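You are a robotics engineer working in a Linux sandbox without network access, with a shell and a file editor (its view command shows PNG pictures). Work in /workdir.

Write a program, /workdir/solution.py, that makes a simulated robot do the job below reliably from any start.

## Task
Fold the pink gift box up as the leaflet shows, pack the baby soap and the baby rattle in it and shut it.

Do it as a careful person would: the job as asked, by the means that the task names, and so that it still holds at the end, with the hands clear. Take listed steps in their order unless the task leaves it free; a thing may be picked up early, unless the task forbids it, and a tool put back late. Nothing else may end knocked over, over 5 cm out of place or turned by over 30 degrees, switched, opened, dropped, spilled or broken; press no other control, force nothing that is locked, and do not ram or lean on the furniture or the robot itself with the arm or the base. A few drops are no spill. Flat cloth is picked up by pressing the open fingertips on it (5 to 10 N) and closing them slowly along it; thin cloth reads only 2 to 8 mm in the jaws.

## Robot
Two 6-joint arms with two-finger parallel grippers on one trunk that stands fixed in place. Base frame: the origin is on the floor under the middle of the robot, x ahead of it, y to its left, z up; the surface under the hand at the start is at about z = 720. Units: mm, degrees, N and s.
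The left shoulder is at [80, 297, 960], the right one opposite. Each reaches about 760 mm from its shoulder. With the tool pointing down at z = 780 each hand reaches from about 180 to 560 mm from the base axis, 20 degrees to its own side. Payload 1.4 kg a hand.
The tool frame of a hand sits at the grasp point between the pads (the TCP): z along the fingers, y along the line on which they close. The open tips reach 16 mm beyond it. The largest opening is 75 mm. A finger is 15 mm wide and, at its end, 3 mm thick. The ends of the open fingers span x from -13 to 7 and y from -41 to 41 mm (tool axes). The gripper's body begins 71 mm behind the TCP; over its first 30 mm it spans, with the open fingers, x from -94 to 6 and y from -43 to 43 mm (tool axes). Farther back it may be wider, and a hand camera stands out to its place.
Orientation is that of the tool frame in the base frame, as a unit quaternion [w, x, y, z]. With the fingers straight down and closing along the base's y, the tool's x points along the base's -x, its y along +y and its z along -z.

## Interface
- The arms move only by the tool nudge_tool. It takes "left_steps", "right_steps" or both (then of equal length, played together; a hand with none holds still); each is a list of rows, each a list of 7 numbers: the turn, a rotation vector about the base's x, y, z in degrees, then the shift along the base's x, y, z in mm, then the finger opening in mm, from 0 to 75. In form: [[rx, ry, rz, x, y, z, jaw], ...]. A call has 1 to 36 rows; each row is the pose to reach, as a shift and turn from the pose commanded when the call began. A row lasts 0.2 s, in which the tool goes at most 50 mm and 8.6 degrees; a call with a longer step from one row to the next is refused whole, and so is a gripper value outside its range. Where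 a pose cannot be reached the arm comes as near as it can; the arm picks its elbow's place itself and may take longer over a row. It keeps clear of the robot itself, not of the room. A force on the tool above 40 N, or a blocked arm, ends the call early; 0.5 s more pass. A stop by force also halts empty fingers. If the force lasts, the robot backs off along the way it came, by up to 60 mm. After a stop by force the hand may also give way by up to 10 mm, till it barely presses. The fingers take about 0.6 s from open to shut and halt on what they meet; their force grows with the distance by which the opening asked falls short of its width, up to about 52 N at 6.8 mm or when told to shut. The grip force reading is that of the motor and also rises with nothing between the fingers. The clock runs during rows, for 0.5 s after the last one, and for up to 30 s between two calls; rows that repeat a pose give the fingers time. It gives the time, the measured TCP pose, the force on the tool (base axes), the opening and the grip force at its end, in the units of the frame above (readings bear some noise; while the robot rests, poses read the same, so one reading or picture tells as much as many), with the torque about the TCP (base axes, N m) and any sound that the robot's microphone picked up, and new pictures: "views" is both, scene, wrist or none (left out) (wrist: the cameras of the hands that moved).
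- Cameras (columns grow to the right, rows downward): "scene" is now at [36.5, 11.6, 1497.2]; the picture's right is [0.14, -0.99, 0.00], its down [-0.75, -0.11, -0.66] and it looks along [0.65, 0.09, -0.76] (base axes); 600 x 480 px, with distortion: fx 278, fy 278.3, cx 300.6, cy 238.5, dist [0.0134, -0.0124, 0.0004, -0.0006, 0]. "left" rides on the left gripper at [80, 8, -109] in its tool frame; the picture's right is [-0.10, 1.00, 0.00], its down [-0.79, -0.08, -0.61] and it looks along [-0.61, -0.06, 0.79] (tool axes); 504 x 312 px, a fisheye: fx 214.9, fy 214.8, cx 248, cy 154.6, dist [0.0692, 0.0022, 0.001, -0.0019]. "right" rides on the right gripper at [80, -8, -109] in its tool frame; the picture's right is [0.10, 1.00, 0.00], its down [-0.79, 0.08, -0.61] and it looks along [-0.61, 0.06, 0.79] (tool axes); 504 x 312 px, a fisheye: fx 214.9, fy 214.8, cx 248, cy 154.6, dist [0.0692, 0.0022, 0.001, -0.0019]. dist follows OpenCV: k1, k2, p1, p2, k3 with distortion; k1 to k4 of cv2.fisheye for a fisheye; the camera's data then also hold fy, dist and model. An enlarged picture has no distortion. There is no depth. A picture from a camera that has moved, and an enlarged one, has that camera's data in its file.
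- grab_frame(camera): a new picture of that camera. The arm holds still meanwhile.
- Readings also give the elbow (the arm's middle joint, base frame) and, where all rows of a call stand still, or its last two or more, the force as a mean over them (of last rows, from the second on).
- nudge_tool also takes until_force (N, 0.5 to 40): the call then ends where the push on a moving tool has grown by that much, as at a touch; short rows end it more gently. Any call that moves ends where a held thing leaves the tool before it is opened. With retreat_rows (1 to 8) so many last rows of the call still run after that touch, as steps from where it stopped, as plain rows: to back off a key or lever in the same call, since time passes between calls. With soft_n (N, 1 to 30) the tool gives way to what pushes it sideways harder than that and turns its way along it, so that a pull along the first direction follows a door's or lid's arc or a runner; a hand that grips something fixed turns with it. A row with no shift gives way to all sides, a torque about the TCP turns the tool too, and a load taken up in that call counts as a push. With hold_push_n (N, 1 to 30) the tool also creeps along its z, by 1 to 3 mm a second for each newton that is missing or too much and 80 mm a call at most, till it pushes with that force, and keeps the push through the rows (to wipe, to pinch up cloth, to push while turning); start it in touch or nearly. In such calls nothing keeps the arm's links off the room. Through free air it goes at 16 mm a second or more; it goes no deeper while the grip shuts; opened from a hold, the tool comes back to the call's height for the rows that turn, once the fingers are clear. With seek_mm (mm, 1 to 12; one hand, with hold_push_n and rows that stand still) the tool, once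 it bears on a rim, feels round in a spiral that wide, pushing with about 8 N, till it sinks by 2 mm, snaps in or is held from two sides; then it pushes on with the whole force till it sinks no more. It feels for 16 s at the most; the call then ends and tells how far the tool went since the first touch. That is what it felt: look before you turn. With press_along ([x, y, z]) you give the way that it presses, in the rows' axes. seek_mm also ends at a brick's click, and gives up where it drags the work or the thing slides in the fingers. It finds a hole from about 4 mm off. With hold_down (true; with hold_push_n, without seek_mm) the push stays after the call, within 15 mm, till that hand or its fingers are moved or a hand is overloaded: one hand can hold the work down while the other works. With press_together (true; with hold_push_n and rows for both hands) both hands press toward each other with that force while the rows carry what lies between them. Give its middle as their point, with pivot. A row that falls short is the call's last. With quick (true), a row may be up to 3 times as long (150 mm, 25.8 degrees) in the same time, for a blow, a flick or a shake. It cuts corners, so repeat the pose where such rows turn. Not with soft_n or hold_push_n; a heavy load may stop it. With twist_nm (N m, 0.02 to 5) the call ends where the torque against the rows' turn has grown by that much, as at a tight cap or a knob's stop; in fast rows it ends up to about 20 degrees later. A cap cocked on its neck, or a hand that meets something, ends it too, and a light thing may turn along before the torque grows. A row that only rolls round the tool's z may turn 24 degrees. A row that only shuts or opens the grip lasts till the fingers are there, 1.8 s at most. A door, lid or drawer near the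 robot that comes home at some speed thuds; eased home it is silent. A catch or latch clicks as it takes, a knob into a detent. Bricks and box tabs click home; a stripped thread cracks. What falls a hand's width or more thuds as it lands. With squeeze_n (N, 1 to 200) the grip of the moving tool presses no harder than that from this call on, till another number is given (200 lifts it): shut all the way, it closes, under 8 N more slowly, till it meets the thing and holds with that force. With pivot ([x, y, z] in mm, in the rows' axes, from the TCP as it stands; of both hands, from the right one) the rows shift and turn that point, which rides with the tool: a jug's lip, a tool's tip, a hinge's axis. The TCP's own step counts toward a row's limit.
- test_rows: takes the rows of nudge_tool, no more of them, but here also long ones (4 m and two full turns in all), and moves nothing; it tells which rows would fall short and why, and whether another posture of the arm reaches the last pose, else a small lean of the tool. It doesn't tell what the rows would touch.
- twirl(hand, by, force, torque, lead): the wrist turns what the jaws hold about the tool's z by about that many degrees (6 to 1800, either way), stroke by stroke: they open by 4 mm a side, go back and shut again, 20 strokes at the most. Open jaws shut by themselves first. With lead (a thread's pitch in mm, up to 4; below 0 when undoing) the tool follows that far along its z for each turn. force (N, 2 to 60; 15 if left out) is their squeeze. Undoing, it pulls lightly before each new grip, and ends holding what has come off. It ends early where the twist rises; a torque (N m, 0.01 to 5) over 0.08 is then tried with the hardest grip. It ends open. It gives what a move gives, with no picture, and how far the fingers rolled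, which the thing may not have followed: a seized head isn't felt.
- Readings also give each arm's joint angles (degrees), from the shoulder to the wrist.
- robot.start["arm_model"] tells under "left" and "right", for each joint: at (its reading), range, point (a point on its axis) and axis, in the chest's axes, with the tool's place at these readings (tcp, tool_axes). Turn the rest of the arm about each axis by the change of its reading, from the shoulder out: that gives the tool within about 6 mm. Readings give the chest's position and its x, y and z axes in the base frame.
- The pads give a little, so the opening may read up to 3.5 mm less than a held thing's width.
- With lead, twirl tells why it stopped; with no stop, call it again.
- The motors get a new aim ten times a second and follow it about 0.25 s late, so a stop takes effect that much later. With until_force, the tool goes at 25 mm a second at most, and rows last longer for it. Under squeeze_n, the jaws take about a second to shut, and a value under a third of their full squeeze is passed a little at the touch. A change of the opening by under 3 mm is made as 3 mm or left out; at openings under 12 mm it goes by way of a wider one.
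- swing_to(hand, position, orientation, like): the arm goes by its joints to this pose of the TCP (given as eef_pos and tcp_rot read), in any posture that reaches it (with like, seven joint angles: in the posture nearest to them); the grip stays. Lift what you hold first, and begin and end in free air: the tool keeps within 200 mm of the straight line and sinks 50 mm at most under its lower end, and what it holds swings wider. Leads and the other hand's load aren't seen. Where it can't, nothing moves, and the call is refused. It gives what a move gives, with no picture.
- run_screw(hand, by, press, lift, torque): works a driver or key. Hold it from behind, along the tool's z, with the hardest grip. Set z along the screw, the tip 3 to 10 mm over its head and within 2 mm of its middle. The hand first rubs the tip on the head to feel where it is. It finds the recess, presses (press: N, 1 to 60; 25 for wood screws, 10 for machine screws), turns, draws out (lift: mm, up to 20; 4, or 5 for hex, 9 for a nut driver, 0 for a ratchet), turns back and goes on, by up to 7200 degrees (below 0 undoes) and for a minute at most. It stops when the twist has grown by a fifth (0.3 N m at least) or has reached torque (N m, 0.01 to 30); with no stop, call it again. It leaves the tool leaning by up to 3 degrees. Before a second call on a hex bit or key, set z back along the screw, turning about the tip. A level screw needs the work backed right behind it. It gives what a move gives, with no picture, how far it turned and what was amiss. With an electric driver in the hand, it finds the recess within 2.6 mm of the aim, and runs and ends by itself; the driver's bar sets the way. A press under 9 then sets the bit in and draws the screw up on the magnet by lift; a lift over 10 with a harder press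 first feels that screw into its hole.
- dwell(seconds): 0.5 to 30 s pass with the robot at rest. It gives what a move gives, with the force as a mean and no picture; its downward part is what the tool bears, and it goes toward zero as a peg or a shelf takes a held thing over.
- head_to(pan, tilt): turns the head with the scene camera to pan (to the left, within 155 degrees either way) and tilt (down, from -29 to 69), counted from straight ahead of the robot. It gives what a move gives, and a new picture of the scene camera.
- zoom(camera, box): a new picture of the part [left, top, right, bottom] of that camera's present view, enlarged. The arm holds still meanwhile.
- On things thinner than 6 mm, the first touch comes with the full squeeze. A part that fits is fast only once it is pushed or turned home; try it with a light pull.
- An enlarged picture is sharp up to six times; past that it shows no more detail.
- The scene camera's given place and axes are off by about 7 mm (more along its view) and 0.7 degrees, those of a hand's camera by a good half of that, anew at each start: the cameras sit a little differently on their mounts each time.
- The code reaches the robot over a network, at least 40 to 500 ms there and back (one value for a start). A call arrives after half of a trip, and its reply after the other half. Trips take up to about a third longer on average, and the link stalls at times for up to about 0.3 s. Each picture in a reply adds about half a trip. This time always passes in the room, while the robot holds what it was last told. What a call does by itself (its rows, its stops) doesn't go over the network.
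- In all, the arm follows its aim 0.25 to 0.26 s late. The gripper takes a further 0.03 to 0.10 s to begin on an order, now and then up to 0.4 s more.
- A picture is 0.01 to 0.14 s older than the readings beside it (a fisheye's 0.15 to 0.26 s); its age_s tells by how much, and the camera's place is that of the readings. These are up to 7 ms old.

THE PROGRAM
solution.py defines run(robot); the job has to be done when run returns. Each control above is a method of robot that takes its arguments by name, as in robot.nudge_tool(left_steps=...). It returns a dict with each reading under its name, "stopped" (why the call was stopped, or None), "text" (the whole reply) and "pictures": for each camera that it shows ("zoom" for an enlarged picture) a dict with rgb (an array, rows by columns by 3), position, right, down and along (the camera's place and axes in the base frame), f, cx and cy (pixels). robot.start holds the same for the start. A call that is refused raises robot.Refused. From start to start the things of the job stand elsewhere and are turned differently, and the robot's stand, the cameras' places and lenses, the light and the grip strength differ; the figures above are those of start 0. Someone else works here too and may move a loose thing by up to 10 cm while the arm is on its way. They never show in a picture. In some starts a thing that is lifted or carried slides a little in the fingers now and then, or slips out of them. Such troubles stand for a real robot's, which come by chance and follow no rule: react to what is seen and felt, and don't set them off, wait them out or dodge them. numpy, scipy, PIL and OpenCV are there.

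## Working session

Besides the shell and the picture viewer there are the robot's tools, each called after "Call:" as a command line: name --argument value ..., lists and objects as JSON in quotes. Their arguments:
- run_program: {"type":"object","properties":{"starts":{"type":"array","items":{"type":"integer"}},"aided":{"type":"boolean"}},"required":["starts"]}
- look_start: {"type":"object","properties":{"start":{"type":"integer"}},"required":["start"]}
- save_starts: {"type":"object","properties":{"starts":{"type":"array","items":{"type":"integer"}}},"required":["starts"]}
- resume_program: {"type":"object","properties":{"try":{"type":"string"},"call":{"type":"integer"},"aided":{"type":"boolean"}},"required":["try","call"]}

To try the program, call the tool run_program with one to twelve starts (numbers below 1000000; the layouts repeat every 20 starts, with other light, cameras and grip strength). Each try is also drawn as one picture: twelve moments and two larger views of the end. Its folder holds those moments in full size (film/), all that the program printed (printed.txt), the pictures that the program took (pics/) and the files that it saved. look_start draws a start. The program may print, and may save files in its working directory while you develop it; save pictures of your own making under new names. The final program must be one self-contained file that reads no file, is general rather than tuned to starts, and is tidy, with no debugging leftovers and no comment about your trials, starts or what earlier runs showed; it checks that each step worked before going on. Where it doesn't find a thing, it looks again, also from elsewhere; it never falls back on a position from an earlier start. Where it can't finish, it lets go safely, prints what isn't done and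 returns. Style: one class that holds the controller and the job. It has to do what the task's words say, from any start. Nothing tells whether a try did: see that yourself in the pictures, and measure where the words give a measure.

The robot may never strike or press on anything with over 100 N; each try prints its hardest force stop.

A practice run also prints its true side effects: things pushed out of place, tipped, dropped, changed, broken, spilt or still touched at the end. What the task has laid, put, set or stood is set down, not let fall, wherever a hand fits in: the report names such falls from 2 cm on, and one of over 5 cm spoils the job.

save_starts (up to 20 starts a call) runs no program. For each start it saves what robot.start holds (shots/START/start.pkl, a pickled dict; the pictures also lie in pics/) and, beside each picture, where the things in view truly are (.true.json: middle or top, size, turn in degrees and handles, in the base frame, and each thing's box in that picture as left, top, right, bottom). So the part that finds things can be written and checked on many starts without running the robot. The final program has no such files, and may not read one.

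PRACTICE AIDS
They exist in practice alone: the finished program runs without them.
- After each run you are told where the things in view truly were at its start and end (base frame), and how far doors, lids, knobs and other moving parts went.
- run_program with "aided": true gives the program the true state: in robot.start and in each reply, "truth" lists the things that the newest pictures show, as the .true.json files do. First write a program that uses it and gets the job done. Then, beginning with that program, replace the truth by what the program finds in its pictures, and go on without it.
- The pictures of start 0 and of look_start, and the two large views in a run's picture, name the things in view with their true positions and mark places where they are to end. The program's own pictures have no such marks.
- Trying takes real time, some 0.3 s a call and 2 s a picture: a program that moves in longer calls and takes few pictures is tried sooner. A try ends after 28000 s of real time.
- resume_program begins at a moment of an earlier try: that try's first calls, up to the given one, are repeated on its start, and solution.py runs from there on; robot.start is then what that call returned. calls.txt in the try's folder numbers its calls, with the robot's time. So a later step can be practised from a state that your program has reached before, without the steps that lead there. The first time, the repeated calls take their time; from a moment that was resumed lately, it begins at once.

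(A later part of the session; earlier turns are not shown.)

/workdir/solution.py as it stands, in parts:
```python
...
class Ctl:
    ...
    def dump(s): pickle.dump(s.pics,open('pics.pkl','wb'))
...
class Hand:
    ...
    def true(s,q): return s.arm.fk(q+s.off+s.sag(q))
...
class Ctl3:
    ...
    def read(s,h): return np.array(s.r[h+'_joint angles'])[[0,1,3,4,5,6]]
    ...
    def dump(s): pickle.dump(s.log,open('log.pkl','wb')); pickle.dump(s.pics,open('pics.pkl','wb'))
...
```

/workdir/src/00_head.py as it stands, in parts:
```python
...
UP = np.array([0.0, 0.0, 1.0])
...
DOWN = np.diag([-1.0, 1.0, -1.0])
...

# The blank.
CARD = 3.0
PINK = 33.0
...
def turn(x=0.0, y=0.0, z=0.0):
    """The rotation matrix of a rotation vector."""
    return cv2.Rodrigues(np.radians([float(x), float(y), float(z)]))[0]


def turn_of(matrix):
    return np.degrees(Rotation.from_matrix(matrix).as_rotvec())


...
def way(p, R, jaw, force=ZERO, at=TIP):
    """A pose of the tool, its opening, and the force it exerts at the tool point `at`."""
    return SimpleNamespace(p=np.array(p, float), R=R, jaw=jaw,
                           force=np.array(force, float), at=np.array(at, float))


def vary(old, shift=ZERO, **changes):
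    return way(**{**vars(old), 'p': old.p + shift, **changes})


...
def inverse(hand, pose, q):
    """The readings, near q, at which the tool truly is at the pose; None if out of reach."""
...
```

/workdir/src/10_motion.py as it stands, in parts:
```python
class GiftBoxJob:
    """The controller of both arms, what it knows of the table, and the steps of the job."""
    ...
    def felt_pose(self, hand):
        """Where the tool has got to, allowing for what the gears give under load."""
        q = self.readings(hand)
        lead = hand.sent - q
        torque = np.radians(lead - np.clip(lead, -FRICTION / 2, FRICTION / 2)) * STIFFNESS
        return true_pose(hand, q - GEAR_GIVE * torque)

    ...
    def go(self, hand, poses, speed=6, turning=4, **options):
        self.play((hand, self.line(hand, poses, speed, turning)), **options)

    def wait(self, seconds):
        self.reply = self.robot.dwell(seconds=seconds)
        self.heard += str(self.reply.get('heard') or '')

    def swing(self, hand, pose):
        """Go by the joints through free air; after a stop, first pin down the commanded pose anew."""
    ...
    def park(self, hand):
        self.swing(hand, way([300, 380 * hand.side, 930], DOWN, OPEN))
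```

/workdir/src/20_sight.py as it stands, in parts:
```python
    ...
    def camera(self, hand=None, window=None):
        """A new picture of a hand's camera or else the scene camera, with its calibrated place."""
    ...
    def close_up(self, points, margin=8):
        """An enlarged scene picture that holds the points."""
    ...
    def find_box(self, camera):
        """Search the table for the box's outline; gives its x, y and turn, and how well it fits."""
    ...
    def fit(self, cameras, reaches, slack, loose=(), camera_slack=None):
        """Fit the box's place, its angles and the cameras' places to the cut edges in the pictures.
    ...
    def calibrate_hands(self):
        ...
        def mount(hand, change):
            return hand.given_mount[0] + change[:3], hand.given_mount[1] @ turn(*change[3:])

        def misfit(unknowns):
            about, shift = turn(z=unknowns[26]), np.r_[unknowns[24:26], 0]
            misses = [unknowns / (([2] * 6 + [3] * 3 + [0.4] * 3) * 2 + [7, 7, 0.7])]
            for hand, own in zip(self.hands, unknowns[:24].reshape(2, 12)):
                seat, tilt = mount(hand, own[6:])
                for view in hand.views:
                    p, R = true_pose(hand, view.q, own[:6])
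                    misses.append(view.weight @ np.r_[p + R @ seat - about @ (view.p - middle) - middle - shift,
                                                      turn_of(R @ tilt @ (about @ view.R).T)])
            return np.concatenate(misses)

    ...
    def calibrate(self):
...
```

```bash
cd /workdir; df -h . | tail -1; du -sh runs; python3 - <<'EOF'
s=open('src/00_head.py').read()
s=s.replace("""# The blank.
""","""# Poses from which each hand looks at the flat blank: x, y to its own side, height, yaw, roll, pitch.
SURVEY = [(330, 110, 190, -20, 0, 0), (400, 150, 100, 0, 40, 0), (360, 130, 110, 10, 58, 10),
          (390, 80, 110, -55, 20, 10), (340, 110, 120, -95, -25, 0), (370, 100, 100, -80, 25, 0),
          (440, 120, 90, -125, 0, 10), (330, 40, 90, -45, -15, 15), (340, 30, 100, 50, 15, 20),
          (420, 60, 130, 15, -10, 25), (350, 190, 90, -30, 0, 0)]

# The blank.
""")
open('src/00_head.py','w').write(s)
EOF
cat > dev/rec.py <<'EOF'


import pickle, copy, traceback
np.set_printoptions(precision=1, suppress=True, linewidth=170)
TN={'inner wall':'inner','wall top':'top','front wall':'front','right front ear':'right front ear','left front ear':'left front ear','right side':'right side','left side':'left side','back wall':'back','right back ear':'right back ear','left back ear':'left back ear','lid':'lid','right lid wing':'right wing','left lid wing':'left wing','lid flap':'flap'}
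class Rec:
    def __init__(s,robot): s._r=robot; s.start=robot.start; s.Refused=robot.Refused; s.log=[]; s.true={}; s.job=None; s.note(robot.start); s.n=0
    def note(s,r):
        for t in r.get('truth') or []:
            if t['name']=='pink gift box': s.true['place']=np.array([*t['centre'][:2],t['yaw']]); s.true['tilt']=t['tilt']
            elif t['name'][14:] in TN: s.true[TN[t['name'][14:]]]=t['now']
            elif t['name'].startswith('baby'): s.true[t['name'][5:]]=np.array([*t['centre'],t['yaw'],t['tilt']])
    def __getattr__(s,k):
        def f(**kw):
            before=s.job.state() if s.job else None
            r=getattr(s._r,k)(**kw); s.note(r); s.n+=1
            q={a:b for a,b in r.items() if a not in('pictures','truth')}
            q['pictures']={a:{x:y for x,y in b.items() if x!='rgb'} for a,b in (r.get('pictures') or {}).items()}
            s.log.append(dict(call=k,kw=kw,reply=q,true=dict(s.true),state=before,where=[x.name for x in traceback.extract_stack()[:-1] if x.filename==__FILE__][2:]))
            odd=[l for l in r['text'].split('\n') if l.startswith(('heard','stopped','Stopped')) or 'out of reach' in l]
            if odd or r.get('stopped'): print('NOTE',s.n,r.get('time_s'),(r.get('stopped') or '')[:90],[o[:150] for o in odd])
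            return r
        return f
__FILE__=Rec.note.__code__.co_filename
class Dev(GiftBoxJob):
    def state(s):
        d={k:v for k,v in vars(s).items() if k not in('robot','reply','hands','left','right','overview')}
        d['hands']=[{k:v for k,v in vars(h).items() if k!='views'} for h in s.hands]
        if hasattr(s,'overview'): d['overview']=dict(p=s.overview.p,R=s.overview.R,lens={k:v for k,v in s.overview.lens.items() if k!='rgb'})
        return copy.deepcopy(d)
def run(robot):
    r=Rec(robot); s=Dev(r); r.job=s
    try: job(s,r)
    finally: pickle.dump(dict(log=r.log,start={k:v for k,v in robot.start.items()},end=s.state(),views=[h.views for h in s.hands]),open('rec.pkl','wb'))
EOF
cat > dev/j1.py <<'EOF'
def job(s,r):
    old=s.survey
    def survey(hand):
        n=len(hand.views); old(hand)
        if len(hand.views)==n: print('lost view',hand.name,n)
        if n in(0,6,10): s.camera(hand,(168,100,328,200))
        if n in(3,10):
            p,R=s.felt_pose(hand); s.close_up([p+R@[0,45,16],p+R@[0,-45,16]])
    s.survey=survey
    s.calibrate()
    print('place',s.place,r.true.get('place'),'t',s.reply['time_s'])
    for h in s.hands: print(h.name,np.round(h.offset,2),h.mount[0]-h.given_mount[0],turn_of(h.given_mount[1].T@h.mount[1]))
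    for h,k in zip(s.hands,('soap','rattle')):
        T=r.true[k]; s.close_up([T[:3]+[60,60,0],T[:3]-[60,60,0]])
        for dz in (110,45):
            for pitch in (0,15,30):
                w=way(T[:3]+[-20,0,dz],DOWN@turn(y=-pitch),75)
                if inverse(h,w,h.q) is not None: break
            s.swing(h,w); s.wait(.5); s.camera(h)
        s.go(h,[vary(w,UP*100)],20); s.park(h)
EOF
cat b.sh; ./b.sh src/00_head.py src/10_motion.py src/20_sight.py dev/rec.py dev/j1.py
cat > dev/t14.py <<'EOF'
import pickle,json,glob,time
G={'__name__':'x'}; exec(compile(open('solution.py').read(),'solution.py','exec'),G); globals().update(G)
for i in range(20):
    S=pickle.load(open(f'shots/{i}/start.pkl','rb')); T=json.load(open(glob.glob(f'shots/{i}/pics/*scene*.true.json')[0])); T=T if isinstance(T,list) else T.get('things',T)
    b={t['name']:t for t in T}['pink gift box']
    class R_:
        start=S
        def grab_frame(s,camera): return S
    s=GiftBoxJob(R_()); t0=time.time(); c=s.camera(); s.place,sc=s.find_box(c); p0=s.place.copy(); t1=time.time()
    sh,_=s.fit([c],(6,4,2,2),20,camera_slack=(6,.6)); t2=time.time()
    o=[]
    for h in s.hands:
        c=s.camera(h); pl,sc2=s.find_box(c); o.append((pl,round(sc2,2)))
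    print(i,b['centre'][:2],b['yaw']%360,p0,round(sc,2),s.place,round(sh,2),round(t1-t0,2),round(t2-t1,2),o)
EOF
python3 dev/t14.py
```

```text
/dev/vda        252G  2.0G   80G   3% /
532M	runs
#!/bin/bash
cd /workdir; cat "$@" > solution.py; python3 -m py_compile solution.py
0 [429.0, 115.0] 178.0 [434. 116. 177.] 0.71 [432.4 112.  178.2] 0.79 0.39 0.01 [(array([426., 120., 177.]), np.float32(0.6)), (array([438., 140., 177.]), np.float32(0.66))]
1 [366.0, -107.0] 146.0 [ 390. -100.  147.] 0.77 [ 377.7 -107.4  145.5] 0.74 0.43 0.02 [(array([ 358., -120.,  147.]), np.float32(0.35)), (array([ 354., -124.,  150.]), np.float32(0.64))]
2 [329.0, 20.0] 140.0 [342.  40. 141.] 0.65 [333.2  31.4 140.5] 0.74 0.36 0.01 [(array([310.,  36., 138.]), np.float32(0.44)), (array([306., -40., 141.]), np.float32(0.52))]
3 [440.0, 99.0] 181.0 [446. 112. 180.] 0.64 [446.5 108.  181.5] 0.73 0.43 0.01 [(array([434., 104., 180.]), np.float32(0.75)), (array([458.,  96., 177.]), np.float32(0.71))]
4 [277.0, -57.0] 143.0 [270. -52. 144.] 0.55 [282.1 -52.8 143.6] 0.77 0.36 0.01 [(array([266., -20., 138.]), np.float32(0.27)), (array([278., -60., 144.]), np.float32(0.45))]
5 [320.0, 15.0] 177.0 [318.  16. 177.] 0.69 [323.3  16.  177.2] 0.72 0.41 0.01 [(array([330.,  20., 177.]), np.float32(0.49)), (array([306.,   8., 180.]), np.float32(0.41))]
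6 [310.0, -97.0] 147.0 [ 322. -116.  147.] 0.66 [ 307.4 -110.3  146.6] 0.76 0.37 0.01 [(array([ 186., -116.,  318.]), np.float32(0.34)), (array([ 318., -100.,  147.]), np.float32(0.6))]
7 [302.0, 32.0] 202.0 [306.  36. 201.] 0.53 [311.1  36.2 201.3] 0.8 0.38 0.01 [(array([270.,  64., 201.]), np.float32(0.7)), (array([314.,  52., 201.]), np.float32(0.74))]
8 [301.0, 37.0] 159.0 [298.  44. 159.] 0.53 [291.6  45.6 159.3] 0.74 0.37 0.01 [(array([290.,  44., 156.]), np.float32(0.38)), (array([282.,   8., 159.]), np.float32(0.57))]
9 [388.0, 127.0] 155.0 [386. 112. 156.] 0.82 [385.7 108.8 155.2] 0.77 0.38 0.02 [(array([382., 112., 156.]), np.float32(0.61)), (array([414., 100., 150.]), np.float32(0.59))]
10 [317.0, -33.0] 154.0 [318. -36. 153.] 0.51 [321.5 -38.6 153.4] 0.73 0.38 0.01 [(array([322.,   4., 153.]), np.float32(0.56)), (array([318., -32., 153.]), np.float32(0.44))]
11 [388.0, -67.0] 195.0 [390. -72. 195.] 0.84 [387.8 -69.3 195.5] 0.77 0.38 0.02 [(array([406., -48., 198.]), np.float32(0.77)), (array([394., -68., 192.]), np.float32(0.76))]
12 [295.0, 79.0] 164.0 [294.  84. 165.] 0.56 [294.1  83.7 163.8] 0.76 0.38 0.01 [(array([250.,  84., 159.]), np.float32(0.35)), (array([270.,  44., 162.]), np.float32(0.45))]
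13 [467.0, -39.0] 151.0 [454. -40. 150.] 0.74 [473.9 -47.4 151.1] 0.78 0.38 0.02 [(array([458.,  -8., 153.]), np.float32(0.55)), (array([442., -52., 150.]), np.float32(0.62))]
14 [388.0, -97.0] 213.0 [394. -96. 213.] 0.81 [391.4 -89.8 212.7] 0.79 0.38 0.02 [(array([ 378., -120.,  216.]), np.float32(0.34)), (array([394., -80., 210.]), np.float32(0.59))]
15 [365.0, 31.0] 205.0 [366.  24. 207.] 0.82 [366.2  30.8 205.6] 0.81 0.38 0.02 [(array([370.,  64., 204.]), np.float32(0.59)), (array([390.,   0., 204.]), np.float32(0.73))]
16 [306.0, 33.0] 162.0 [314.  36. 162.] 0.43 [316.6  37.6 161.9] 0.73 0.38 0.01 [(array([298., -24., 168.]), np.float32(0.53)), (array([310.,  32., 162.]), np.float32(0.38))]
17 [393.0, 119.0] 165.0 [402. 112. 165.] 0.84 [404.5 112.8 164.8] 0.78 0.38 0.02 [(array([406., 136., 165.]), np.float32(0.73)), (array([358.,  96., 165.]), np.float32(0.73))]
18 [348.0, -11.0] 142.0 [358. -16. 141.] 0.69 [358.3 -19.7 141. ] 0.73 0.38 0.01 [(array([354., -32., 147.]), np.float32(0.6)), (array([334.,  -4., 141.]), np.float32(0.62))]
19 [283.0, -50.0] 206.0 [282. -48. 207.] 0.64 [288.8 -44.4 206.3] 0.81 0.37 0.01 [(array([278., -28., 204.]), np.float32(0.32)), (array([286., -48., 204.]), np.float32(0.64))]
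```

```bash
cd /workdir; sed -i 's/\[7, 7, 0.7\]/[12, 12, 0.7]/' src/20_sight.py; ./b.sh src/00_head.py src/10_motion.py src/20_sight.py dev/rec.py dev/j1.py
```

```text
(no output)
```

Call:
run_program --starts '[0,4,8,13,15]' --aided true

```text
start 0: the program crashed; ended at 153 s after 93 calls; force stops 0; side effects: none; picture: runs/042_start0/film.png
truly, at the start (base frame, mm): pink gift box middle [429.0, 115.0, 721.0], turned 178.0 degrees; baby soap middle [547.0, 313.0, 729.0], turned 113.0 degrees; pink gift box inside top [429.0, 113.0, 723.0], turned 178.0 degrees; baby rattle middle [533.0, -309.0, 729.0], turned 130.0 degrees; pink gift box inner wall middle [434.0, 268.0, 721.0], turned to -0.0 degrees (shut 90.0, open 0.0); pink gift box wall top middle [433.0, 238.0, 721.0], turned to -0.0 degrees (shut 90.0, open 0.0); pink gift box front wall middle [432.0, 208.0, 721.0], turned to -0.0 degrees (shut 90.0, open 0.0); pink gift box right front ear middle [319.0, 211.0, 721.0], turned to -0.0 degrees (shut 90.0, open 0.0); pink gift box left front ear middle [545.0, 204.0, 721.0], turned to -0.0 degrees (shut 90.0, open 0.0); pink gift box right side middle [316.0, 119.0, 721.0], turned to -0.0 degrees (shut 90.0, open 0.0); pink gift box left side middle [542.0, 112.0, 721.0], turned to -0.0 degrees (shut 90.0, open 0.0); pink gift box back wall middle [426.0, 22.0, 721.0], turned to -0.0 degrees (shut 90.0, open 0.0); pink gift box right back ear middle [313.0, 26.0, 721.0], turned to 0.0 degrees (shut 90.0, open 0.0); pink gift box left back ear middle [539.0, 19.0, 721.0], turned to 0.0 degrees (shut 90.0, open 0.0); pink gift box lid middle [423.0, -66.0, 721.0], turned to -0.0 degrees (shut 90.0, open 0.0); pink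 gift box right lid wing middle [321.0, -66.0, 721.0], turned to 0.0 degrees (shut 90.0, open 0.0)
truly, at the end (base frame, mm): pink gift box middle [429.0, 115.0, 721.0], turned 178.0 degrees; baby soap middle [547.0, 313.0, 729.0], turned 113.0 degrees; pink gift box inside top [429.0, 113.0, 723.0], turned 178.0 degrees; baby rattle middle [533.0, -309.0, 729.0], turned 130.0 degrees; pink gift box inner wall middle [434.0, 268.0, 721.0], turned to -0.0 degrees (shut 90.0, open 0.0); pink gift box left front ear middle [545.0, 204.0, 721.0], turned to -0.0 degrees (shut 90.0, open 0.0); pink gift box wall top middle [433.0, 238.0, 721.0], turned to -0.0 degrees (shut 90.0, open 0.0); pink gift box front wall middle [432.0, 208.0, 721.0], turned to -0.0 degrees (shut 90.0, open 0.0); pink gift box left side middle [542.0, 112.0, 721.0], turned to -0.0 degrees (shut 90.0, open 0.0); pink gift box right front ear middle [319.0, 211.0, 721.0], turned to -0.0 degrees (shut 90.0, open 0.0); screwdriver middle [718.0, 501.0, 733.0], turned 42.0 degrees; pink gift box right side middle [316.0, 119.0, 721.0], turned to -0.0 degrees (shut 90.0, open 0.0); pink gift box left back ear middle [539.0, 19.0, 721.0], turned to 0.0 degrees (shut 90.0, open 0.0); pink gift box back wall middle [426.0, 22.0, 721.0], turned to -0.0 degrees (shut 90.0, open 0.0); left teal door pivot pin middle [654.0, 597.0, 733.0], slid to -0.0 (shut 0.0, open 8.0); pink gift box lid flap middle [420.0, -149.0, 721.0], turned to 0.0 degrees (shut 90.0, open 0.0)
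truly, parts that move: pink gift box inner wall turns from 90 (shut) to 0 (open) degrees: -0 at the start, -0 to -0 on the way, -0 at the end; pink gift box wall top turns from 90 (shut) to 0 (open) degrees: -0 at the start, -0 to -0 on the way, -0 at the end; pink gift box front wall turns from 90 (shut) to 0 (open) degrees: -0 at the start, -0 to -0 on the way, -0 at the end; pink gift box right front ear turns from 90 (shut) to 0 (open) degrees: -0 at the start, -0 to -0 on the way, -0 at the end; pink gift box left front ear turns from 90 (shut) to 0 (open) degrees: -0 at the start, -0 to -0 on the way, -0 at the end; pink gift box right side turns from 90 (shut) to 0 (open) degrees: -0 at the start, -0 to -0 on the way, -0 at the end; pink gift box left side turns from 90 (shut) to 0 (open) degrees: -0 at the start, -0 to -0 on the way, -0 at the end; pink gift box back wall turns from 90 (shut) to 0 (open) degrees: -0 at the start, -0 to -0 on the way, -0 at the end
place [430.5 114.5 178.6] [429. 115. 178.] t 144.9
left [-0.1 -0.8  0.3 -0.4  0.2  0.4] [ 5.3  0.6 -1.1] [-0.5 -0.2 -0.2]
right [ 1.1 -0.9  0.6 -1.7  2.4  0.2] [ 4.5 -1.2 -1.8] [0.2 0.1 0.2]
Traceback (most recent call last):
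  File "solution.py", line 636, in run
    try: job(s,r)
         ~~~^^^^^
  File "solution.py", line 657, in job
    s.go(h,[vary(w,UP*100)],20); s.park(h)
    ~~~~^^^^^^^^^^^^^^^^^^^^^^^
  File "solution.py", line 411, in go
    self.play((hand, self.line(hand, poses, speed, turning)), **options)
                     ~~~~~~~~~^^^^^^^^^^^^^^^^^^^^^^^^^^^^^
  File "solution.py", line 348, in line
    q = self.joints_for(hand, pose, q)
  File "solution.py", line 335, in joints_for
    raise RuntimeError(f'the {hand.name} hand cannot reach {np.round(pose.p)}')
RuntimeError: the left hand cannot reach [527. 313. 874.]

During handling of the above exception, another exception occurred:

Traceback (most recent call last):
  File "solution.py", line 637, in run
    finally: pickle.dump(dict(log=r.log,start={k:v for k,v in robot.start.items()},end=s.state(),views=[h.views for h in s.hands]),open('rec.pkl','wb'))
             ~~~~~~~~~~~^^^^^^^^^^^^^^^^^^^^^^^^^^^^^^^^^^^^^^^^^^^^^^^^^^^^^^^^^^^^^^^^^^^^^^^^^^^^^^^^^^^^^^^^^^^^^^^^^^^^^^^^^^^^^^^^^^^^^^^^^^^^^^^^
AttributeError: Can't get local object 'job.<locals>.survey'

start 4: the program crashed; ended at 175 s after 104 calls; force stops 0; side effects: none; picture: runs/042_start4/film.png
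truly, at the start (base frame, mm): pink gift box middle [277.0, -57.0, 721.0], turned 143.0 degrees; baby soap middle [494.0, 169.0, 729.0], turned 52.0 degrees; pink gift box inside top [276.0, -58.0, 723.0], turned 143.0 degrees; baby rattle middle [413.0, -407.0, 729.0], turned 72.0 degrees; right pink door handle screw middle [441.0, 633.0, 884.0], turned to 0.0 degrees (shut 0.0, open 720.0); right pink door pivot pin middle [408.0, 650.0, 866.0], slid to -0.0 (shut 0.0, open 8.0); pink gift box left back ear middle [312.0, -199.0, 721.0], turned to 0.0 degrees (shut 90.0, open 0.0); pink gift box left lid wing middle [248.0, -265.0, 721.0], turned to 0.0 degrees (shut 90.0, open 0.0); screwdriver middle [618.0, 401.0, 733.0], turned 42.0 degrees; pink gift box left side middle [368.0, -125.0, 721.0], turned to -0.0 degrees (shut 90.0, open 0.0); loose right pink cabinet door middle [592.0, 677.0, 855.0], turned 132.0 degrees; pink gift box back wall middle [221.0, -132.0, 721.0], turned to -0.0 degrees (shut 90.0, open 0.0); pink gift box lid middle [168.0, -202.0, 721.0], turned to -0.0 degrees (shut 90.0, open 0.0); gift box leaflet middle [626.0, -252.0, 853.0], turned -98.0 degrees; pink gift box lid flap middle [118.0, -269.0, 721.0], turned to 0.0 degrees (shut 90.0, open 0.0); pink gift box left front ear middle [423.0, -51.0, 721.0], turned to -0.0 degrees (shut 90.0, open 0.0)
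truly, at the end (base frame, mm): pink gift box middle [277.0, -57.0, 721.0], turned 143.0 degrees; baby soap middle [494.0, 169.0, 729.0], turned 52.0 degrees; pink gift box inside top [276.0, -58.0, 723.0], turned 143.0 degrees; baby rattle middle [413.0, -407.0, 729.0], turned 72.0 degrees; pink gift box left lid wing middle [248.0, -265.0, 721.0], turned to 0.0 degrees (shut 90.0, open 0.0); pink gift box left back ear middle [312.0, -199.0, 721.0], turned to 0.0 degrees (shut 90.0, open 0.0); pink gift box lid flap middle [118.0, -269.0, 721.0], turned to 0.0 degrees (shut 90.0, open 0.0); pink gift box lid middle [168.0, -202.0, 721.0], turned to -0.0 degrees (shut 90.0, open 0.0); left teal door pivot pin middle [554.0, 497.0, 733.0], slid to -0.0 (shut 0.0, open 8.0); screwdriver middle [580.0, -518.0, 731.0], turned 84.0 degrees; pink gift box back wall middle [221.0, -132.0, 721.0], turned to -0.0 degrees (shut 90.0, open 0.0); pink gift box left side middle [368.0, -125.0, 721.0], turned to -0.0 degrees (shut 90.0, open 0.0); screwdriver middle [618.0, 401.0, 733.0], turned 42.0 degrees; left pink door pivot pin middle [597.0, 527.0, 785.0], slid to -0.0 (shut 0.0, open 8.0); pink gift box right front ear middle [242.0, 85.0, 721.0], turned to -0.0 degrees (shut 90.0, open 0.0); gift box leaflet middle [626.0, -252.0, 853.0], turned -98.0 degrees
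truly, parts that move: right pink door handle screw turns from 0 (shut) to 720 (open) degrees: 0 at the start, 0 to 0 on the way, 0 at the end; right pink door pivot pin slides from 0 (shut) to 8 (open) mm: -0 at the start, -0 to -0 on the way, -0 at the end; pink gift box left back ear turns from 90 (shut) to 0 (open) degrees: 0 at the start, 0 to 0 on the way, 0 at the end; pink gift box left lid wing turns from 90 (shut) to 0 (open) degrees: 0 at the start, 0 to 0 on the way, 0 at the end; pink gift box left side turns from 90 (shut) to 0 (open) degrees: -0 at the start, -0 to -0 on the way, -0 at the end; pink gift box back wall turns from 90 (shut) to 0 (open) degrees: -0 at the start, -0 to -0 on the way, -0 at the end; pink gift box lid turns from 90 (shut) to 0 (open) degrees: -0 at the start, -0 to -0 on the way, -0 at the end; pink gift box lid flap turns from 90 (shut) to 0 (open) degrees: 0 at the start, 0 to 0 on the way, 0 at the end
place [267.3 -54.  143.9] [277. -57. 143.] t 154.8
left [-1.  -0.3  0.2  2.8 -0.3  1.7] [10.4  5.6 -6.8] [0.2 0.6 0.1]
right [ 0.5 -0.8  0.9  0.4 -0.7 -1.2] [-3.5 -0.3  5.4] [ 0.2  0.  -0. ]
Traceback (most recent call last):
  File "solution.py", line 637, in run
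    finally: pickle.dump(dict(log=r.log,start={k:v for k,v in robot.start.items()},end=s.state(),views=[h.views for h in s.hands]),open('rec.pkl','wb'))
             ~~~~~~~~~~~^^^^^^^^^^^^^^^^^^^^^^^^^^^^^^^^^^^^^^^^^^^^^^^^^^^^^^^^^^^^^^^^^^^^^^^^^^^^^^^^^^^^^^^^^^^^^^^^^^^^^^^^^^^^^^^^^^^^^^^^^^^^^^^^
AttributeError: Can't get local object 'job.<locals>.survey'

start 8: the program crashed; ended at 186 s after 104 calls; force stops 0; side effects: none; picture: runs/042_start8/film.png
truly, at the start (base frame, mm): pink gift box middle [301.0, 37.0, 721.0], turned 159.0 degrees; baby soap middle [496.0, 259.0, 729.0], turned 179.0 degrees; pink gift box inside top [300.0, 36.0, 723.0], turned 159.0 degrees; baby rattle middle [519.0, -275.0, 729.0], turned 177.0 degrees; pink gift box inner wall middle [355.0, 180.0, 721.0], turned to 0.0 degrees (shut 90.0, open 0.0); pink gift box wall top middle [345.0, 152.0, 721.0], turned to -0.0 degrees (shut 90.0, open 0.0); pink gift box front wall middle [334.0, 124.0, 721.0], turned to -0.0 degrees (shut 90.0, open 0.0); pink gift box left front ear middle [440.0, 83.0, 721.0], turned to -0.0 degrees (shut 90.0, open 0.0); pink gift box right front ear middle [228.0, 164.0, 721.0], turned to -0.0 degrees (shut 90.0, open 0.0); pink gift box left side middle [407.0, -3.0, 721.0], turned to -0.0 degrees (shut 90.0, open 0.0); pink gift box right side middle [195.0, 77.0, 721.0], turned to -0.0 degrees (shut 90.0, open 0.0); pink gift box lid flap middle [207.0, -210.0, 721.0], turned to 0.0 degrees (shut 90.0, open 0.0); screwdriver middle [580.0, -419.0, 731.0], turned 84.0 degrees; pink gift box back wall middle [268.0, -50.0, 721.0], turned to -0.0 degrees (shut 90.0, open 0.0); pink gift box left back ear middle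 [374.0, -90.0, 721.0], turned to 0.0 degrees (shut 90.0, open 0.0); pink gift box left lid wing middle [330.0, -171.0, 721.0], turned to 0.0 degrees (shut 90.0, open 0.0)
truly, at the end (base frame, mm): pink gift box middle [301.0, 37.0, 721.0], turned 159.0 degrees; baby soap middle [496.0, 259.0, 729.0], turned 179.0 degrees; pink gift box inside top [300.0, 36.0, 723.0], turned 159.0 degrees; baby rattle middle [519.0, -275.0, 729.0], turned 177.0 degrees; pink gift box lid flap middle [207.0, -210.0, 721.0], turned to 0.0 degrees (shut 90.0, open 0.0); pink gift box inner wall middle [355.0, 180.0, 721.0], turned to 0.0 degrees (shut 90.0, open 0.0); pink gift box left lid wing middle [330.0, -171.0, 721.0], turned to 0.0 degrees (shut 90.0, open 0.0); pink gift box right front ear middle [228.0, 164.0, 721.0], turned to -0.0 degrees (shut 90.0, open 0.0); pink gift box wall top middle [345.0, 152.0, 721.0], turned to -0.0 degrees (shut 90.0, open 0.0); screwdriver middle [580.0, -419.0, 731.0], turned 84.0 degrees; pink gift box lid middle [236.0, -132.0, 721.0], turned to -0.0 degrees (shut 90.0, open 0.0); pink gift box front wall middle [334.0, 124.0, 721.0], turned to -0.0 degrees (shut 90.0, open 0.0); pink gift box left back ear middle [374.0, -90.0, 721.0], turned to 0.0 degrees (shut 90.0, open 0.0); pink gift box right side middle [195.0, 77.0, 721.0], turned to -0.0 degrees (shut 90.0, open 0.0); pink gift box right lid wing middle [140.0, -99.0, 721.0], turned to 0.0 degrees (shut 90.0, open 0.0); screwdriver middle [618.0, 501.0, 733.0], turned 42.0 degrees
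truly, parts that move: pink gift box inner wall turns from 90 (shut) to 0 (open) degrees: 0 at the start, 0 to 0 on the way, 0 at the end; pink gift box wall top turns from 90 (shut) to 0 (open) degrees: -0 at the start, -0 to -0 on the way, -0 at the end; pink gift box front wall turns from 90 (shut) to 0 (open) degrees: -0 at the start, -0 to -0 on the way, -0 at the end; pink gift box left front ear turns from 90 (shut) to 0 (open) degrees: -0 at the start, -0 to -0 on the way, -0 at the end; pink gift box right front ear turns from 90 (shut) to 0 (open) degrees: -0 at the start, -0 to -0 on the way, -0 at the end; pink gift box left side turns from 90 (shut) to 0 (open) degrees: -0 at the start, -0 to -0 on the way, -0 at the end; pink gift box right side turns from 90 (shut) to 0 (open) degrees: -0 at the start, -0 to -0 on the way, -0 at the end; pink gift box lid flap turns from 90 (shut) to 0 (open) degrees: 0 at the start, 0 to 0 on the way, 0 at the end
place [304.5  37.7 159.2] [301.  37. 159.] t 159.1
left [-0.7 -0.8  0.6 -1.1 -0.7  1.5] [-3.   0.1  6.4] [0.1 0.2 0. ]
right [-0.6 -0.5  0.1 -1.1 -1.6 -0.3] [ 2.7  4.1 -8. ] [ 0.2  0.  -0.2]
Traceback (most recent call last):
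  File "solution.py", line 637, in run
    finally: pickle.dump(dict(log=r.log,start={k:v for k,v in robot.start.items()},end=s.state(),views=[h.views for h in s.hands]),open('rec.pkl','wb'))
             ~~~~~~~~~~~^^^^^^^^^^^^^^^^^^^^^^^^^^^^^^^^^^^^^^^^^^^^^^^^^^^^^^^^^^^^^^^^^^^^^^^^^^^^^^^^^^^^^^^^^^^^^^^^^^^^^^^^^^^^^^^^^^^^^^^^^^^^^^^^
AttributeError: Can't get local object 'job.<locals>.survey'

start 13: the program crashed; ended at 177 s after 104 calls; force stops 0; side effects: none; picture: runs/042_start13/film.png
truly, at the start (base frame, mm): pink gift box middle [467.0, -39.0, 721.0], turned 151.0 degrees; baby soap middle [633.0, 181.0, 729.0], turned 73.0 degrees; pink gift box inside top [466.0, -40.0, 723.0], turned 151.0 degrees; baby rattle middle [644.0, -381.0, 729.0], turned 114.0 degrees; pink gift box lid flap middle [339.0, -271.0, 721.0], turned to 0.0 degrees (shut 90.0, open 0.0); pink gift box lid middle [380.0, -198.0, 721.0], turned to -0.0 degrees (shut 90.0, open 0.0); pink gift box left lid wing middle [467.0, -249.0, 721.0], turned to 0.0 degrees (shut 90.0, open 0.0); pink gift box right lid wing middle [289.0, -151.0, 721.0], turned to 0.0 degrees (shut 90.0, open 0.0); loose right pink cabinet door middle [742.0, 677.0, 855.0], turned 132.0 degrees; screwdriver middle [768.0, 401.0, 733.0], turned 42.0 degrees
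truly, at the end (base frame, mm): pink gift box middle [467.0, -39.0, 721.0], turned 151.0 degrees; baby soap middle [633.0, 181.0, 729.0], turned 73.0 degrees; pink gift box inside top [466.0, -40.0, 723.0], turned 151.0 degrees; baby rattle middle [644.0, -381.0, 729.0], turned 114.0 degrees; pink gift box lid flap middle [339.0, -271.0, 721.0], turned to 0.0 degrees (shut 90.0, open 0.0); pink gift box lid middle [380.0, -198.0, 721.0], turned to -0.0 degrees (shut 90.0, open 0.0); pink gift box left lid wing middle [467.0, -249.0, 721.0], turned to 0.0 degrees (shut 90.0, open 0.0); pink gift box right lid wing middle [289.0, -151.0, 721.0], turned to 0.0 degrees (shut 90.0, open 0.0); pink gift box back wall middle [422.0, -120.0, 721.0], turned to -0.0 degrees (shut 90.0, open 0.0); pink gift box right front ear middle [412.0, 97.0, 721.0], turned to -0.0 degrees (shut 90.0, open 0.0); pink gift box left back ear middle [521.0, -174.0, 721.0], turned to 0.0 degrees (shut 90.0, open 0.0); pink gift box right back ear middle [323.0, -65.0, 721.0], turned to 0.0 degrees (shut 90.0, open 0.0); pink gift box right side middle [367.0, 16.0, 721.0], turned to -0.0 degrees (shut 90.0, open 0.0); pink gift box inner wall middle [540.0, 95.0, 721.0], turned to -0.0 degrees (shut 90.0, open 0.0); pink gift box wall top middle [526.0, 69.0, 721.0], turned to -0.0 degrees (shut 90.0, open 0.0); pink gift box front wall middle [511.0, 43.0, 721.0], turned to -0.0 degrees (shut 90.0, open 0.0)
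truly, parts that move: pink gift box lid flap turns from 90 (shut) to 0 (open) degrees: 0 at the start, 0 to 0 on the way, 0 at the end; pink gift box lid turns from 90 (shut) to 0 (open) degrees: -0 at the start, -0 to -0 on the way, -0 at the end; pink gift box left lid wing turns from 90 (shut) to 0 (open) degrees: 0 at the start, 0 to 0 on the way, 0 at the end; pink gift box right lid wing turns from 90 (shut) to 0 (open) degrees: 0 at the start, 0 to 0 on the way, 0 at the end; pink gift box right front ear turns from 90 (shut) to 0 (open) degrees: -0 at the start, -0 to -0 on the way, -0 at the end; pink gift box right side turns from 90 (shut) to 0 (open) degrees: -0 at the start, -0 to -0 on the way, -0 at the end; pink gift box inner wall turns from 90 (shut) to 0 (open) degrees: -0 at the start, -0 to -0 on the way, -0 at the end; pink gift box wall top turns from 90 (shut) to 0 (open) degrees: -0 at the start, -0 to -0 on the way, -0 at the end
place [474.1 -34.1 151.8] [467. -39. 151.] t 150.8
left [-0.7 -0.8  0.4 -1.3 -0.1 -1.9] [-0.6 -2.1 -6.3] [-0.7 -0.2  0.1]
right [-0.2 -0.6  0.2 -2.6 -2.2 -2.3] [-2.6 -0.1 -1.5] [-0.7 -0.  -0.1]
Traceback (most recent call last):
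  File "solution.py", line 637, in run
    finally: pickle.dump(dict(log=r.log,start={k:v for k,v in robot.start.items()},end=s.state(),views=[h.views for h in s.hands]),open('rec.pkl','wb'))
             ~~~~~~~~~~~^^^^^^^^^^^^^^^^^^^^^^^^^^^^^^^^^^^^^^^^^^^^^^^^^^^^^^^^^^^^^^^^^^^^^^^^^^^^^^^^^^^^^^^^^^^^^^^^^^^^^^^^^^^^^^^^^^^^^^^^^^^^^^^^
AttributeError: Can't get local object 'job.<locals>.survey'

start 15: the program crashed; ended at 188 s after 93 calls; force stops 0; side effects: none; picture: runs/042_start15/film.png
truly, at the start (base frame, mm): pink gift box middle [365.0, 31.0, 721.0], turned -155.0 degrees; baby soap middle [562.0, 244.0, 729.0], turned -156.0 degrees; pink gift box inside top [365.0, 30.0, 723.0], turned -155.0 degrees; baby rattle middle [603.0, -325.0, 729.0], turned 7.0 degrees; right pink door pivot pin middle [508.0, 749.0, 866.0], slid to -0.0 (shut 0.0, open 8.0); pink gift box inner wall middle [299.0, 169.0, 721.0], turned to -0.0 degrees (shut 90.0, open 0.0); pink gift box right lid wing middle [352.0, -179.0, 721.0], turned to 0.0 degrees (shut 90.0, open 0.0); cabinet top panel middle [334.0, -765.0, 740.0], turned -94.0 degrees; pink gift box left front ear middle [427.0, 164.0, 721.0], turned to -0.0 degrees (shut 90.0, open 0.0); screwdriver middle [718.0, 501.0, 733.0], turned 42.0 degrees; pink gift box wall top middle [312.0, 143.0, 721.0], turned to -0.0 degrees (shut 90.0, open 0.0); pink gift box lid flap middle [479.0, -208.0, 721.0], turned to 0.0 degrees (shut 90.0, open 0.0); loose right pink cabinet door middle [692.0, 777.0, 855.0], turned 132.0 degrees; pink gift box front wall middle [325.0, 116.0, 721.0], turned to -0.0 degrees (shut 90.0, open 0.0)
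truly, at the end (base frame, mm): pink gift box middle [365.0, 31.0, 721.0], turned -155.0 degrees; baby soap middle [562.0, 244.0, 729.0], turned -156.0 degrees; pink gift box inside top [365.0, 30.0, 723.0], turned -155.0 degrees; baby rattle middle [603.0, -325.0, 729.0], turned 7.0 degrees; pink gift box left front ear middle [427.0, 164.0, 721.0], turned to -0.0 degrees (shut 90.0, open 0.0); pink gift box left side middle [467.0, 80.0, 721.0], turned to -0.0 degrees (shut 90.0, open 0.0); pink gift box left back ear middle [507.0, -4.0, 721.0], turned to 0.0 degrees (shut 90.0, open 0.0); pink gift box wall top middle [312.0, 143.0, 721.0], turned to -0.0 degrees (shut 90.0, open 0.0); pink gift box front wall middle [325.0, 116.0, 721.0], turned to -0.0 degrees (shut 90.0, open 0.0); pink gift box inner wall middle [299.0, 169.0, 721.0], turned to -0.0 degrees (shut 90.0, open 0.0); pink gift box right lid wing middle [352.0, -179.0, 721.0], turned to 0.0 degrees (shut 90.0, open 0.0); pink gift box lid flap middle [479.0, -208.0, 721.0], turned to 0.0 degrees (shut 90.0, open 0.0); pink gift box back wall middle [405.0, -53.0, 721.0], turned to -0.0 degrees (shut 90.0, open 0.0); screwdriver middle [718.0, 501.0, 733.0], turned 42.0 degrees; microfibre cloth middle [865.0, 220.0, 726.0], its own corners [[759.0, 259.0, 723.0], [781.0, 122.0, 732.0], [886.0, 289.0, 728.0], [946.0, 319.0, 724.0]], 62% lying open; pink gift box left lid wing middle [536.0, -91.0, 721.0], turned to 0.0 degrees (shut 90.0, open 0.0)
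truly, parts that move: right pink door pivot pin slides from 0 (shut) to 8 (open) mm: -0 at the start, -0 to -0 on the way, -0 at the end; pink gift box inner wall turns from 90 (shut) to 0 (open) degrees: -0 at the start, -0 to -0 on the way, -0 at the end; pink gift box right lid wing turns from 90 (shut) to 0 (open) degrees: 0 at the start, 0 to 0 on the way, 0 at the end; pink gift box left front ear turns from 90 (shut) to 0 (open) degrees: -0 at the start, -0 to -0 on the way, -0 at the end; pink gift box wall top turns from 90 (shut) to 0 (open) degrees: -0 at the start, -0 to -0 on the way, -0 at the end; pink gift box lid flap turns from 90 (shut) to 0 (open) degrees: 0 at the start, 0 to 0 on the way, 0 at the end; pink gift box front wall turns from 90 (shut) to 0 (open) degrees: -0 at the start, -0 to -0 on the way, -0 at the end; pink gift box right front ear turns from 90 (shut) to 0 (open) degrees: -0 at the start, -0 to -0 on the way, -0 at the end
place [350.6  34.5 206.2] [ 365.   31. -155.] t 177.7
left [-0.5 -0.5  0.7  3.1  0.5 -0.3] [3.2 1.3 5.6] [-0.1  0.2  0.1]
right [ 0.9 -0.3 -0.1  2.4 -0.  -2.7] [ 3.1 -2.5  3.1] [0.1 0.2 0.1]
Traceback (most recent call last):
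  File "solution.py", line 636, in run
    try: job(s,r)
         ~~~^^^^^
  File "solution.py", line 657, in job
    s.go(h,[vary(w,UP*100)],20); s.park(h)
    ~~~~^^^^^^^^^^^^^^^^^^^^^^^
  File "solution.py", line 411, in go
    self.play((hand, self.line(hand, poses, speed, turning)), **options)
                     ~~~~~~~~~^^^^^^^^^^^^^^^^^^^^^^^^^^^^^
  File "solution.py", line 348, in line
    q = self.joints_for(hand, pose, q)
  File "solution.py", line 335, in joints_for
    raise RuntimeError(f'the {hand.name} hand cannot reach {np.round(pose.p)}')
RuntimeError: the left hand cannot reach [542. 244. 834.]

During handling of the above exception, another exception occurred:

Traceback (most recent call last):
  File "solution.py", line 637, in run
    finally: pickle.dump(dict(log=r.log,start={k:v for k,v in robot.start.items()},end=s.state(),views=[h.views for h in s.hands]),open('rec.pkl','wb'))
             ~~~~~~~~~~~^^^^^^^^^^^^^^^^^^^^^^^^^^^^^^^^^^^^^^^^^^^^^^^^^^^^^^^^^^^^^^^^^^^^^^^^^^^^^^^^^^^^^^^^^^^^^^^^^^^^^^^^^^^^^^^^^^^^^^^^^^^^^^^^
AttributeError: Can't get local object 'job.<locals>.survey'
```

```bash
cd /workdir; python3 - <<'EOF'
s=open('dev/rec.py').read()
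s=s.replace("if k not in('robot','reply','hands','left','right','overview')}","if k not in('robot','reply','hands','left','right','overview') and not callable(v)}")
open('dev/rec.py','w').write(s)
s=open('dev/j1.py').read()
s=s.replace("s.go(h,[vary(w,UP*100)],20); s.park(h)","s.park(h)").replace("if n in(3,10):","if n in(1,3,4,9,10):")
open('dev/j1.py','w').write(s)
EOF
./b.sh src/00_head.py src/10_motion.py src/20_sight.py dev/rec.py dev/j1.py; rm -rf runs/042*
```

```text
(no output)
```

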